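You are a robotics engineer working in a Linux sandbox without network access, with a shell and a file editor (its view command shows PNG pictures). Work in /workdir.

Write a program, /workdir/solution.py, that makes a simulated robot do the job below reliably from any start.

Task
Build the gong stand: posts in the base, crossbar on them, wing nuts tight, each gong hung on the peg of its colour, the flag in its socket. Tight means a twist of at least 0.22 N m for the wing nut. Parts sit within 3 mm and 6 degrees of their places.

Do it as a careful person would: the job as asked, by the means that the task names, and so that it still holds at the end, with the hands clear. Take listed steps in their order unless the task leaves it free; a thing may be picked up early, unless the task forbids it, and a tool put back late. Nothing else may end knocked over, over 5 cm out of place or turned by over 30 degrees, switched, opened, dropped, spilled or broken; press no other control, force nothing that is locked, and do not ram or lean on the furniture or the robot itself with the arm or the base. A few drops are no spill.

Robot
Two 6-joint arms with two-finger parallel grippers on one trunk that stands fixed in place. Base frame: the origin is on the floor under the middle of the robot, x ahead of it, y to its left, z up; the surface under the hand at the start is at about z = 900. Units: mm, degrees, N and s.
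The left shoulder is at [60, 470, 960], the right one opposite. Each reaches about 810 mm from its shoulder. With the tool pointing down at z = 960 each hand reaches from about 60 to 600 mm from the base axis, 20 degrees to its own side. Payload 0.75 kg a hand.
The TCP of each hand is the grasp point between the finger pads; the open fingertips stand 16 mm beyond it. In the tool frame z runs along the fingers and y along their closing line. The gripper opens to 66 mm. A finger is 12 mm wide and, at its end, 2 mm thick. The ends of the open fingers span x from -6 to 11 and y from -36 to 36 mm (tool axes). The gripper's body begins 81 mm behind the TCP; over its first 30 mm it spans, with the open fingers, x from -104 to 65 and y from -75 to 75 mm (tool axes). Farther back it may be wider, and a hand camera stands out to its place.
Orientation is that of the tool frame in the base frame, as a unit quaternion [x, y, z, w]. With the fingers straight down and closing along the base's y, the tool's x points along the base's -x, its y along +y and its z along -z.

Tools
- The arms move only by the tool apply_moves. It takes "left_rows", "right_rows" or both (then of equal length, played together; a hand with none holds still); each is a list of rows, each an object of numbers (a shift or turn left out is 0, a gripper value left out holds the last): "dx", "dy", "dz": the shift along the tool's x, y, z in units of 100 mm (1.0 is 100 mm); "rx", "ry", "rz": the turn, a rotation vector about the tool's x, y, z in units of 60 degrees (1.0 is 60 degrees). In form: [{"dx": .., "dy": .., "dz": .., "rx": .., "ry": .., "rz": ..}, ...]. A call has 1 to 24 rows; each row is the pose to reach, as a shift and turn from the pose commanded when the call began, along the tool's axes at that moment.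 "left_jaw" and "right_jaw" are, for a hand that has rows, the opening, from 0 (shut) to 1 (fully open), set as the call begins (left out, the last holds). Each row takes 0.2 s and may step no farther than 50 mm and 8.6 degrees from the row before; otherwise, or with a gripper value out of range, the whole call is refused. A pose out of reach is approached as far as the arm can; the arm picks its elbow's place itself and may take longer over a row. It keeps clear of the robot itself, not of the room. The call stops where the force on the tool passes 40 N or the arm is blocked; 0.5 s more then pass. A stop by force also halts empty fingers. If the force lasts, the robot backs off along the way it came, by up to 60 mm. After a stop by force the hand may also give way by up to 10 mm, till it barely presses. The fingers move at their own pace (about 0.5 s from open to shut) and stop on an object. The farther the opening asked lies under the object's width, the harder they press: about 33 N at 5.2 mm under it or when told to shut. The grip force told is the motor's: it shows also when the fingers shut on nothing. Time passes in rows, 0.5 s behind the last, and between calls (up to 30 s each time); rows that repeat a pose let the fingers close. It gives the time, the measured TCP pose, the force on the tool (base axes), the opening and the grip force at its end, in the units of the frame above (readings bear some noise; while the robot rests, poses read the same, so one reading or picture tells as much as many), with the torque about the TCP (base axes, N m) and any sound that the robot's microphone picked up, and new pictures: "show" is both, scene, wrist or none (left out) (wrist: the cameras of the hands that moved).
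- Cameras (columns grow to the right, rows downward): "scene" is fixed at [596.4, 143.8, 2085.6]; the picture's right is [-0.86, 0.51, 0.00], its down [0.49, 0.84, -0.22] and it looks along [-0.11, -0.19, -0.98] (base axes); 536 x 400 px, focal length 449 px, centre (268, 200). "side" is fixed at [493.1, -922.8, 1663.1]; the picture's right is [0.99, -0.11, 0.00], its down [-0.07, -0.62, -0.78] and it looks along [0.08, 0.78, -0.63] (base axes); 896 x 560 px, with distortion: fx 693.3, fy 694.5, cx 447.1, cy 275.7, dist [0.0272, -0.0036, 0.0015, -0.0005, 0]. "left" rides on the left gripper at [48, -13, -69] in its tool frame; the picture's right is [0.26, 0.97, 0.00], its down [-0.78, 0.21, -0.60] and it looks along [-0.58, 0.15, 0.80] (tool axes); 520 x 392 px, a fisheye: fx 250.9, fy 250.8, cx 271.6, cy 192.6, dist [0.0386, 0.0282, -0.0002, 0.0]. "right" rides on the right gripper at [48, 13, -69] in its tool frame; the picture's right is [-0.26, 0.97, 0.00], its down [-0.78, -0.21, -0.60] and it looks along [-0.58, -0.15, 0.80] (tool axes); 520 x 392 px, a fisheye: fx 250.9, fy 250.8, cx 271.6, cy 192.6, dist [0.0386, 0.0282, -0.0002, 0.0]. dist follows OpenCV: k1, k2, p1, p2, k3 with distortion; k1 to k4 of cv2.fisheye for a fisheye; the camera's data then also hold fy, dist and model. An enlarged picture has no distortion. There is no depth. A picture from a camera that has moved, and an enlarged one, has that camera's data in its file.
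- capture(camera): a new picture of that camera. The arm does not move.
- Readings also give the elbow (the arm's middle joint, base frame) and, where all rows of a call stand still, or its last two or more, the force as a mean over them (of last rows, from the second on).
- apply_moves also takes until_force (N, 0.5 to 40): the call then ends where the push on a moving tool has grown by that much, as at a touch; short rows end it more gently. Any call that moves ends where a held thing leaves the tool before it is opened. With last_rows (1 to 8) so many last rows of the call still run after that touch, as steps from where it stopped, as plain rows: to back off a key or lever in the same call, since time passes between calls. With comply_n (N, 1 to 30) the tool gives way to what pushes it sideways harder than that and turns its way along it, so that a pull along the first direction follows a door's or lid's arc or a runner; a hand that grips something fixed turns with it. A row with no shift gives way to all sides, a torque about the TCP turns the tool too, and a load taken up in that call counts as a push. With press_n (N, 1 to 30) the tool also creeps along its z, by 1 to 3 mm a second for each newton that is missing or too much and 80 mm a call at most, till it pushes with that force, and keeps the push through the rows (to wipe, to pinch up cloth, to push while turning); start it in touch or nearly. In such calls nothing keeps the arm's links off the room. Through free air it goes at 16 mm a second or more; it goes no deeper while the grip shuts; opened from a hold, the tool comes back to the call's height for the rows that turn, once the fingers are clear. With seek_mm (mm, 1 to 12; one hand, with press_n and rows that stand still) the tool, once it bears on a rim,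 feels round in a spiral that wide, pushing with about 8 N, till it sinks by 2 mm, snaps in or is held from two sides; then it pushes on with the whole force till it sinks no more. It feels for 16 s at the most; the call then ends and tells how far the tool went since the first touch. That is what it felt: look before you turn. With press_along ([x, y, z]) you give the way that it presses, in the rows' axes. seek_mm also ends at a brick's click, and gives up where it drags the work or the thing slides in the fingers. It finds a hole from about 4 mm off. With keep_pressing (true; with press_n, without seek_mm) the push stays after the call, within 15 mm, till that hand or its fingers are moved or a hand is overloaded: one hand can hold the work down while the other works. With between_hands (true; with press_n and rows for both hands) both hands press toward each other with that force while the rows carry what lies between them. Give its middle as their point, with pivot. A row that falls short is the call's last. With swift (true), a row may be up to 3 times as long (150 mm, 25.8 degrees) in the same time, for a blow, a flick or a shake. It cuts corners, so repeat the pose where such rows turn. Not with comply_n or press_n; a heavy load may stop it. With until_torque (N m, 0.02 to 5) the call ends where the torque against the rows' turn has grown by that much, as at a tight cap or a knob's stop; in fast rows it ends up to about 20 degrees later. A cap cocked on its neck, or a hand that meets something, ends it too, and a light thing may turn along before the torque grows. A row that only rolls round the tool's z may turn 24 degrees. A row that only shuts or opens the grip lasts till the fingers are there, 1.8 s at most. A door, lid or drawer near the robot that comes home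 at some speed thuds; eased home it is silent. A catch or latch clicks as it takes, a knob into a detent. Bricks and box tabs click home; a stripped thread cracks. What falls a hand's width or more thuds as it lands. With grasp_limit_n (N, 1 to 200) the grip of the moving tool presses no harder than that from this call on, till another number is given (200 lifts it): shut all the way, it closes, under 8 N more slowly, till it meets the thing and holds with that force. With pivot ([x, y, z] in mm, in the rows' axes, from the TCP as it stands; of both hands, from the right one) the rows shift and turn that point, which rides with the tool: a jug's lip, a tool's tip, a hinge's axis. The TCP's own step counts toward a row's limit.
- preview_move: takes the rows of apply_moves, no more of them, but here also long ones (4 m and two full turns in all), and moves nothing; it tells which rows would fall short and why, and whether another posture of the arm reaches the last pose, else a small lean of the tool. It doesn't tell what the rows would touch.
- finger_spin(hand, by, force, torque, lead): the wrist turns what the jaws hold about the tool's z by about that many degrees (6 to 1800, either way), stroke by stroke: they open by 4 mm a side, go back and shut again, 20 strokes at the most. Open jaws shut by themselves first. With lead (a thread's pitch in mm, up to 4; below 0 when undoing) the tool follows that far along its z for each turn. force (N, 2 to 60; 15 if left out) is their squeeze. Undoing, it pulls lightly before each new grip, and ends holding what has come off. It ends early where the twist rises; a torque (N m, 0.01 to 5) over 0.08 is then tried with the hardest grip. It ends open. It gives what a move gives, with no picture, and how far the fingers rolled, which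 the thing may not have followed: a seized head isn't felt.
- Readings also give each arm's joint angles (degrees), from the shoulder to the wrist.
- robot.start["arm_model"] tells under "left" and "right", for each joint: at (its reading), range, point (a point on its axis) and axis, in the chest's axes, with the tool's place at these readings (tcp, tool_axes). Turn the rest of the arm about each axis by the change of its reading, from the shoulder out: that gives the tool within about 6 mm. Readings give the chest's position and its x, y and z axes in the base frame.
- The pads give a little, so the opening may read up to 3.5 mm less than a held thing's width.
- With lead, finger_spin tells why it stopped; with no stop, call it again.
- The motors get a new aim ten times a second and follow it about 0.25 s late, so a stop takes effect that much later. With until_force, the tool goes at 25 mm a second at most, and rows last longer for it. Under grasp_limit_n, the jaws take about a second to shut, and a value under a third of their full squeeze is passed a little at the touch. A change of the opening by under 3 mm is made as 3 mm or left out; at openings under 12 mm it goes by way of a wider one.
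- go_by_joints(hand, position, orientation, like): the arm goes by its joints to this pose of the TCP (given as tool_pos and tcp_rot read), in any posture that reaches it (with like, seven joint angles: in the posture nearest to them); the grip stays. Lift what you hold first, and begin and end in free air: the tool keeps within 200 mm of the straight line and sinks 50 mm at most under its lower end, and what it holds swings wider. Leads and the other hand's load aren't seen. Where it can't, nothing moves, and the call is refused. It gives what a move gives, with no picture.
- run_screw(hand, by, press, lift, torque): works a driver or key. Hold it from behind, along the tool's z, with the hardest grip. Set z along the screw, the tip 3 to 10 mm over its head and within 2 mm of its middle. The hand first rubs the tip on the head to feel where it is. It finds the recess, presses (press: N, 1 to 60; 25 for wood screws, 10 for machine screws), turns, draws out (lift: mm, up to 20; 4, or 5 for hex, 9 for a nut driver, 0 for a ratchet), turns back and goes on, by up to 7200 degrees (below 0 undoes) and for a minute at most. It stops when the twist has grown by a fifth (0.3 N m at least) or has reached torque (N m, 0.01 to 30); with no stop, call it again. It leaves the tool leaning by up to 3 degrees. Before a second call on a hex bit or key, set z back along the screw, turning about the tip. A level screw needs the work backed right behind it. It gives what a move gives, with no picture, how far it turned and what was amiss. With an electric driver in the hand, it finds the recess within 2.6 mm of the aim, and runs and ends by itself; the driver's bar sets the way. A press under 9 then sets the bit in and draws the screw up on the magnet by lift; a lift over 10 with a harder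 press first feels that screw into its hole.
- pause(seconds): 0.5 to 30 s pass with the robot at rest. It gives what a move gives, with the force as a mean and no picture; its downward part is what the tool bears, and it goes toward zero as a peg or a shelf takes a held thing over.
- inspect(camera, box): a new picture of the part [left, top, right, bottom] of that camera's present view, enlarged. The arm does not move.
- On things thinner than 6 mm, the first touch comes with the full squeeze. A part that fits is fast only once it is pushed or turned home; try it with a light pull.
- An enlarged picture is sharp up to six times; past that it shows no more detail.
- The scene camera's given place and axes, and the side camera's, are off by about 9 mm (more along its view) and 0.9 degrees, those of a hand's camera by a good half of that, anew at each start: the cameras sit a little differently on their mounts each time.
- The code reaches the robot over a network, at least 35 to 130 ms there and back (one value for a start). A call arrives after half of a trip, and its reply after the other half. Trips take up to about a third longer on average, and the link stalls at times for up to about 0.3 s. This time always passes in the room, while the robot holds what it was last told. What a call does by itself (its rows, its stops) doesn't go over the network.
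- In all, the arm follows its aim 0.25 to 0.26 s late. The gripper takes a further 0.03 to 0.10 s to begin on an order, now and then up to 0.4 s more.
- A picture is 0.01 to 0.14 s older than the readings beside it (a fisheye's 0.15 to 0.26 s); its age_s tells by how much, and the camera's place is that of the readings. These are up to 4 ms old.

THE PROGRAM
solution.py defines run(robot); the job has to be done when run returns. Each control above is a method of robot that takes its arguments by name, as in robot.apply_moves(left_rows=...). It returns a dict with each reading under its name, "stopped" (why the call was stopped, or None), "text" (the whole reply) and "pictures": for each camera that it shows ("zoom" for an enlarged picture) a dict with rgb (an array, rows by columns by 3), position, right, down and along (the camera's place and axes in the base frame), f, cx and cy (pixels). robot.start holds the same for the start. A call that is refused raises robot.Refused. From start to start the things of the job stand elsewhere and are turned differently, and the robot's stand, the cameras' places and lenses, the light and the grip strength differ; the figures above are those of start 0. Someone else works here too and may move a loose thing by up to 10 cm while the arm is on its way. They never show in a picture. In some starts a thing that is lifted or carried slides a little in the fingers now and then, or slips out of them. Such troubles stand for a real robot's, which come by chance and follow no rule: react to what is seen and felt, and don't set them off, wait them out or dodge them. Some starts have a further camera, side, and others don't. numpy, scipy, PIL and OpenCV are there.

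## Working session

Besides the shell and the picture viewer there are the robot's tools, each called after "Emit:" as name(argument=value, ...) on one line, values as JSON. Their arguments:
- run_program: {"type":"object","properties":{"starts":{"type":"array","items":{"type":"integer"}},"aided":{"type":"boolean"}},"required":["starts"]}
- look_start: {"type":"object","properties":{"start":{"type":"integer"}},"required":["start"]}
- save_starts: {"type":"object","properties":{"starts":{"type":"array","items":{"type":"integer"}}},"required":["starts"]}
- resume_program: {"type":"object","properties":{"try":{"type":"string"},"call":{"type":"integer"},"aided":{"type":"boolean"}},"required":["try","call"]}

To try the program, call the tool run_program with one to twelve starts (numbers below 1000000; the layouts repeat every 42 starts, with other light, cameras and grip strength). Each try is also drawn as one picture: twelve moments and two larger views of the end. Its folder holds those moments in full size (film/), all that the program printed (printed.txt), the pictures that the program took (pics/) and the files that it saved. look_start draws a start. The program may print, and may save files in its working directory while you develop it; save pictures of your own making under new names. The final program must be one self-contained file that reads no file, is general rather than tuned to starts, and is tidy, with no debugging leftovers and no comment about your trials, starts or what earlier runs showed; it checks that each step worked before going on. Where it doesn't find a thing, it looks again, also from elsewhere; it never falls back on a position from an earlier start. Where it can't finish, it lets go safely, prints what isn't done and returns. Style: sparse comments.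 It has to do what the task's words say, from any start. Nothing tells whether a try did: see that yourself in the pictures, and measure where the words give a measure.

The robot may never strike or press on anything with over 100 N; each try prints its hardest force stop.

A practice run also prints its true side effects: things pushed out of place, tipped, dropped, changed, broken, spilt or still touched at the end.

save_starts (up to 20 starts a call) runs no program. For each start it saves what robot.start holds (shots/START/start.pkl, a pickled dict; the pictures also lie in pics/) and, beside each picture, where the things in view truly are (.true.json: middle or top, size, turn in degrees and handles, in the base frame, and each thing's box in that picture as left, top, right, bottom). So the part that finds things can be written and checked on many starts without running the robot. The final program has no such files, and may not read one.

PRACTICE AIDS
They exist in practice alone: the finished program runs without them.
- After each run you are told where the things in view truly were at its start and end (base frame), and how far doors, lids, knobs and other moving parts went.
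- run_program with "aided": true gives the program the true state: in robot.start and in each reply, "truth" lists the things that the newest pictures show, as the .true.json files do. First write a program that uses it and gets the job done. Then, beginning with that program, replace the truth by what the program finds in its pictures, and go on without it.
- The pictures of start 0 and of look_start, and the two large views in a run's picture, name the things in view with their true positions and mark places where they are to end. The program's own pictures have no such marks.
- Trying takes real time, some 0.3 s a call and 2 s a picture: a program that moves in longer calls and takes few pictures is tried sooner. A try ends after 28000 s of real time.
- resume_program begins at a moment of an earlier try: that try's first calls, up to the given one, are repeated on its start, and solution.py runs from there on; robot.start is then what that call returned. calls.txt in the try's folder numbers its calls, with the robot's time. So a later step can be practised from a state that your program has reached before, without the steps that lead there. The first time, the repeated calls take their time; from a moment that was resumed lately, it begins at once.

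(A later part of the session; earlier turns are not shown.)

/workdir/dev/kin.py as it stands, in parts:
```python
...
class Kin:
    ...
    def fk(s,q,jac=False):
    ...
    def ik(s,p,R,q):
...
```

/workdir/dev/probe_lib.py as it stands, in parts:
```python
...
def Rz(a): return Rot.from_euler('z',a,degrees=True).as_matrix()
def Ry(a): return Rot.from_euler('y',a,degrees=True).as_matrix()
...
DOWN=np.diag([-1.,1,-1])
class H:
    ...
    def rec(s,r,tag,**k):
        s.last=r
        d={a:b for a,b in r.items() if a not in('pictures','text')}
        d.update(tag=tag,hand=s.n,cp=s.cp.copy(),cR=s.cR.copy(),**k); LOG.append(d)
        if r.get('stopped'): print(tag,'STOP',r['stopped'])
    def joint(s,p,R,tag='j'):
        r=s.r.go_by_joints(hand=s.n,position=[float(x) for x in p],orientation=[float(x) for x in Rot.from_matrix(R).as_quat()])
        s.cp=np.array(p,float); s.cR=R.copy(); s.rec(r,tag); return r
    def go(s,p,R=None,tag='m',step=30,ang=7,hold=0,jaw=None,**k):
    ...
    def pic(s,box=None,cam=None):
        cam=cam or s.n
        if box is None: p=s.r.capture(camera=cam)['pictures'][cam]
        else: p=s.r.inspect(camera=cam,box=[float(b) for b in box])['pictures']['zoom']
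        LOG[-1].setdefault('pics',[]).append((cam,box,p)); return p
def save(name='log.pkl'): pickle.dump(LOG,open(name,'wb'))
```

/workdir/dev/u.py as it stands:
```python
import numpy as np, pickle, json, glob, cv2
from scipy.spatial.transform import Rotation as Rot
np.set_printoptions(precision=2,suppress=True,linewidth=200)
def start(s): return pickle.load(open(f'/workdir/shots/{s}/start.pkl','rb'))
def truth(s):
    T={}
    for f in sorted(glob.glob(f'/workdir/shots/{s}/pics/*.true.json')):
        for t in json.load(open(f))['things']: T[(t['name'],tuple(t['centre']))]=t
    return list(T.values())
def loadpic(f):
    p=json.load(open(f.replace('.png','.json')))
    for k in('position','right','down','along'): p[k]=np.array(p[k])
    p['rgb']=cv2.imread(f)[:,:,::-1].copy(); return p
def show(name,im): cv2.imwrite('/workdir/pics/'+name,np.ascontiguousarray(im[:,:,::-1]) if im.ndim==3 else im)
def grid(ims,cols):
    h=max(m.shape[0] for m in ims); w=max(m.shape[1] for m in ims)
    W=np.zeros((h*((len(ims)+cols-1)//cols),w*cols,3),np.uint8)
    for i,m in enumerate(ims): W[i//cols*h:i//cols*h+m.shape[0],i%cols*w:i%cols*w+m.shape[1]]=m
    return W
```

View /workdir/pics/a.png

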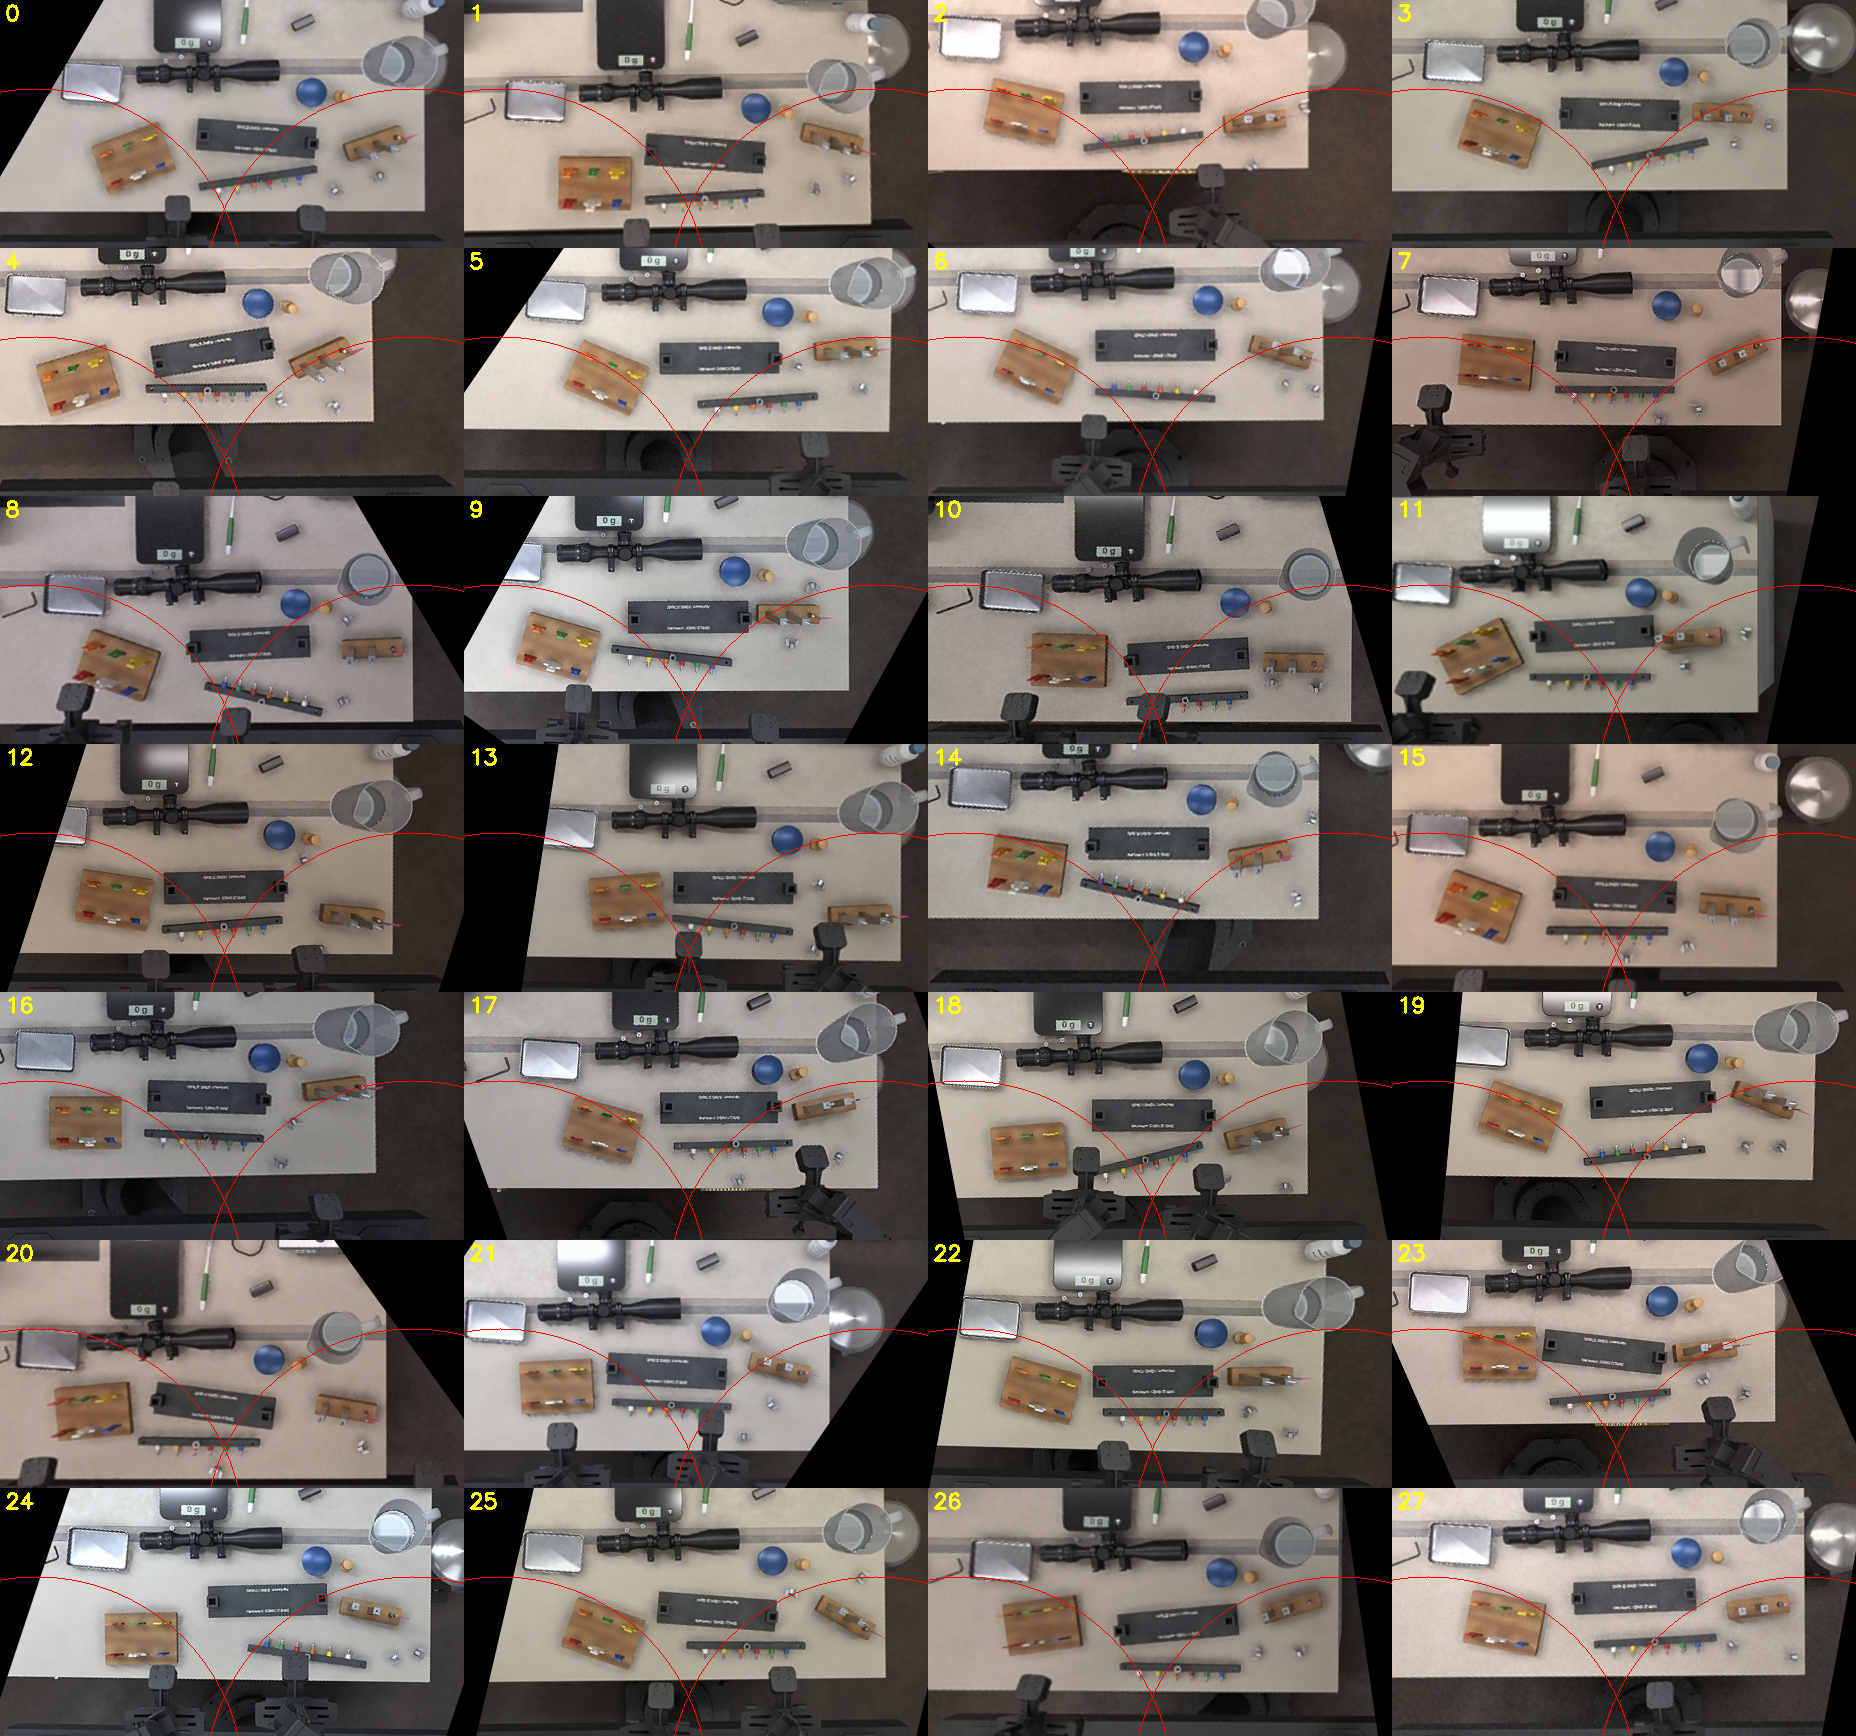

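```bash
cd /workdir
cat > dev/p4.py <<'EOF'
CAM={'left':(np.array([48,-13,-69.]),np.array([-.58,.15,.8])),'right':(np.array([48,13,-69.]),np.array([-.58,-.15,.8]))}
BODY=np.array([[x,y,z] for x in(-104,65) for y in(-75,75) for z in(-81,-130)]+[[0,y,16] for y in(-36,36)]+[[60,0,-55]])
def joints(h): return np.array(h.last[h.n+'_joint angles'])[[0,1,3,4,5,6]]
def okq(K,q): return (q>K.rng[:,0]+8).all() and (q<K.rng[:,1]-8).all() and q[2]>30 and q[4]>18
def clear(p,R):
    P=BODY@R.T+p
    return (P[:,2]>np.where((P[:,1]<-200)|(P[:,0]>600),1100,np.where(P[:,1]>60,1020,985))).all()
def jmove(h,K,q1,tag):
    q0=K.ik(h.cp,h.cR,joints(h))
    n=int(np.ceil(np.abs(q1-q0).sum()/6))+1
    path=[K.fk(q0+(q1-q0)*(i+1)/n) for i in range(n)]
    if not all(clear(*x) for x in path[n//4:]) or not all(clear(x[0]+[0,0,15],x[1]) for x in path): return False
    prev=(h.cp,h.cR)
    for x in path:
        if np.linalg.norm(x[0]-prev[0])>49: return False
        prev=x
    for i in range(0,n,24):
        rows=[dict(zip(('dx','dy','dz','rx','ry','rz'),map(float,np.r_[h.cR.T@(p-h.cp)/100,Rot.from_matrix(h.cR.T@R).as_rotvec(degrees=True)/60]))) for p,R in path[i:i+24]]
        r=h.r.apply_moves(**{h.n+'_rows':rows}); h.cp,h.cR=path[i:i+24][-1]; h.rec(r,tag,q0=q0,q1=q1)
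    return True
def run(robot):
    T={t['name']:t for t in robot.start['truth']}
    L=H(robot,'left'); R=H(robot,'right'); rng=np.random.default_rng(1)
    L.joint([300,600,1130],DOWN); R.joint([300,-600,1130],DOWN)
    for cam in('scene','side'):
        p=robot.start['pictures'][cam]
        for n in('gong stand base','crossbar','slotted gong holder','post holder'):
            d=np.array(T[n]['centre'])-p['position']; z=d@p['along']; u=d@p['right']/z*p['f']+p['cx']; v=d@p['down']/z*p['f']+p['cy']; s=p['f']/z*(170 if 'holder' not in n else 125)
            R.pic([u-s,v-s,u+s,v+s],cam)
    for h in(R,L):
        K=Kin(robot.start,h.n); sg=1 if h.n=='left' else -1
        for j in(1,.6,.3,0,1):
            h.go(h.cp,jaw=j,hold=3,tag='jaw'); h.pic(); h.pic([170,90,400,260])
        h.joint([330,sg*250,1130],DOWN)
        k=0
        while k<36:
            tgt=np.array(T['gong stand base']['centre'])+[rng.uniform(-100,20),sg*rng.uniform(0,250),0]
            Rt=Rz(-sg*rng.uniform(-10,100))@Ry(-rng.uniform(-10,65))@Rz(rng.choice([0,0,180,90,-90])+rng.uniform(-30,30))@DOWN
            c,a=CAM[h.n]; v=Rt@(a+[0,0,1]); v/=np.linalg.norm(v)
            p=tgt-v*rng.uniform(170,330)-Rt@c
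            if v[2]>-.4 or not clear(p,Rt): continue
            q=K.ik(p,Rt,joints(h))
            if np.linalg.norm(K.fk(q)[0]-p)>.1 or not okq(K,q): continue
            if not jmove(h,K,q,'cal'): continue
            h.rec(robot.pause(seconds=.5),'calp'); h.pic(); k+=1
            if k%3==0:
                h.pic([200,60,380,240])
            if k%3==1:
                dq=rng.choice([-1,1],6)*3.
                if jmove(h,K,q+dq,'cal') and jmove(h,K,q,'cal'):
                    h.rec(robot.pause(seconds=.5),'calb'); h.pic()
        h.joint([330,sg*250,1130],DOWN); h.joint([300,sg*600,1130],DOWN)
    save()
EOF
cat dev/probe_lib.py dev/kin.py dev/p4.py > solution.py
```

```text
(no output)
```

Emit:
run_program(starts=[0], aided=true)

```text
start 0: the program crashed; ended at 6 s after 10 calls; force stops 0; side effects: none; picture: runs/006_start0/film.png
truly, at the start (base frame, mm): gong stand base middle [459.0, -84.0, 917.0], turned -94.0 degrees; square post middle [431.0, -331.0, 974.0], turned -71.0 degrees; square post middle [447.0, -378.0, 974.0], turned -71.0 degrees; white gong middle [376.0, 212.0, 942.0], turned -69.0 degrees; yellow gong middle [467.0, 184.0, 940.0], turned -69.0 degrees; orange gong middle [426.0, 293.0, 938.0], turned -69.0 degrees; red gong middle [355.0, 266.0, 936.0], turned -69.0 degrees; green gong middle [447.0, 238.0, 935.0], turned -69.0 degrees; blue gong middle [396.0, 157.0, 933.0], turned -69.0 degrees; crossbar middle [347.0, -89.0, 914.0], turned -81.0 degrees; wind flag middle [469.0, -441.0, 942.0], turned -71.0 degrees; wing nut middle [362.0, -395.0, 908.0], turned -79.0 degrees; wing nut middle [331.0, -284.0, 908.0], turned 41.0 degrees; slotted gong holder middle [411.0, 225.0, 908.0], turned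 -69.0 degrees; post holder middle [447.0, -378.0, 912.0], turned -71.0 degrees; wax tin lid middle [575.0, -220.0, 919.0], turned -90.0 degrees
truly, at the end (base frame, mm): gong stand base middle [459.0, -84.0, 917.0], turned -94.0 degrees; square post middle [431.0, -331.0, 974.0], turned -71.0 degrees; square post middle [447.0, -378.0, 974.0], turned -71.0 degrees; white gong middle [376.0, 212.0, 942.0], turned -69.0 degrees; yellow gong middle [467.0, 184.0, 940.0], turned -69.0 degrees; orange gong middle [426.0, 293.0, 938.0], turned -69.0 degrees; red gong middle [355.0, 266.0, 936.0], turned -69.0 degrees; green gong middle [447.0, 238.0, 935.0], turned -69.0 degrees; blue gong middle [396.0, 157.0, 933.0], turned -69.0 degrees; crossbar middle [347.0, -89.0, 914.0], turned -81.0 degrees; wind flag middle [469.0, -441.0, 942.0], turned -71.0 degrees; wing nut middle [362.0, -395.0, 908.0], turned -79.0 degrees; wing nut middle [331.0, -284.0, 908.0], turned 41.0 degrees; empty rifle magazine middle [575.0, 585.0, 927.0], turned -78.0 degrees; post holder middle [447.0, -378.0, 912.0], turned -71.0 degrees; hex key middle [575.0, 480.0, 902.0], turned -70.0 degrees
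Traceback (most recent call last):
  File "solution.py", line 95, in run
    R.pic([u-s,v-s,u+s,v+s],cam)
    ~~~~~^^^^^^^^^^^^^^^^^^^^^^^
  File "solution.py", line 37, in pic
    else: p=s.r.inspect(camera=cam,box=[float(b) for b in box])['pictures']['zoom']
            ~~~~~~~~~~~^^^^^^^^^^^^^^^^^^^^^^^^^^^^^^^^^^^^^^^^
Refused: 567.824952164399 is not a number from 0 to 560
```

```bash
cd /workdir; sed -i 's/R.pic(\[u-s,v-s,u+s,v+s\],cam)/Hh,Ww=p["rgb"].shape[:2]; R.pic([max(0,u-s),max(0,v-s),min(Ww,u+s),min(Hh,v+s)],cam)/' dev/p4.py; cat dev/probe_lib.py dev/kin.py dev/p4.py > solution.py
```

```text
(no output)
```

Emit:
run_program(starts=[0], aided=true)

```text
start 0: the program ran to its end; ended at 675 s after 404 calls; force stops 0; side effects: none; picture: runs/007_start0/film.png
truly, at the start (base frame, mm): gong stand base middle [459.0, -84.0, 917.0], turned -94.0 degrees; square post middle [431.0, -331.0, 974.0], turned -71.0 degrees; square post middle [447.0, -378.0, 974.0], turned -71.0 degrees; white gong middle [376.0, 212.0, 942.0], turned -69.0 degrees; yellow gong middle [467.0, 184.0, 940.0], turned -69.0 degrees; orange gong middle [426.0, 293.0, 938.0], turned -69.0 degrees; red gong middle [355.0, 266.0, 936.0], turned -69.0 degrees; green gong middle [447.0, 238.0, 935.0], turned -69.0 degrees; blue gong middle [396.0, 157.0, 933.0], turned -69.0 degrees; crossbar middle [347.0, -89.0, 914.0], turned -81.0 degrees; wind flag middle [469.0, -441.0, 942.0], turned -71.0 degrees; wing nut middle [362.0, -395.0, 908.0], turned -79.0 degrees; wing nut middle [331.0, -284.0, 908.0], turned 41.0 degrees; slotted gong holder middle [411.0, 225.0, 908.0], turned -69.0 degrees; post holder middle [447.0, -378.0, 912.0], turned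 -71.0 degrees; wax tin lid middle [575.0, -220.0, 919.0], turned -90.0 degrees
truly, at the end (base frame, mm): gong stand base middle [459.0, -84.0, 917.0], turned -94.0 degrees; square post middle [431.0, -331.0, 974.0], turned -71.0 degrees; square post middle [447.0, -378.0, 974.0], turned -71.0 degrees; white gong middle [376.0, 212.0, 942.0], turned -69.0 degrees; yellow gong middle [467.0, 184.0, 940.0], turned -69.0 degrees; orange gong middle [426.0, 293.0, 938.0], turned -69.0 degrees; red gong middle [355.0, 266.0, 936.0], turned -69.0 degrees; green gong middle [447.0, 238.0, 935.0], turned -69.0 degrees; blue gong middle [396.0, 157.0, 933.0], turned -69.0 degrees; crossbar middle [347.0, -89.0, 914.0], turned -81.0 degrees; wind flag middle [469.0, -441.0, 942.0], turned -71.0 degrees; wing nut middle [362.0, -395.0, 908.0], turned -79.0 degrees; wing nut middle [331.0, -284.0, 908.0], turned 41.0 degrees; empty rifle magazine middle [575.0, 585.0, 927.0], turned -78.0 degrees; post holder middle [447.0, -378.0, 912.0], turned -71.0 degrees; hex key middle [575.0, 480.0, 902.0], turned -70.0 degrees
```

```bash
cd /workdir; cat > dev/a3.py <<'EOF'
from u import *
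L=pickle.load(open('/workdir/runs/007_start0/log.pkl','rb'))
P=[(d['tag'],d['hand'],c,b,p) for d in L for c,b,p in d.get('pics',[])]
print(len(P))
ims=[cv2.resize(p['rgb'],(390,294),interpolation=cv2.INTER_AREA) for t,h,c,b,p in P if t=='calp' and b is None]
show('a.png',grid(ims[:10]+ims[36:46],5))
ims=[p['rgb'] for t,h,c,b,p in P if c=='scene']+[p['rgb'] for t,h,c,b,p in P if t=='jaw' and h=='right' and b is not None][:4]
show('b.png',grid(ims,4))
EOF
cd dev; python3 a3.py
```

```text
143
```

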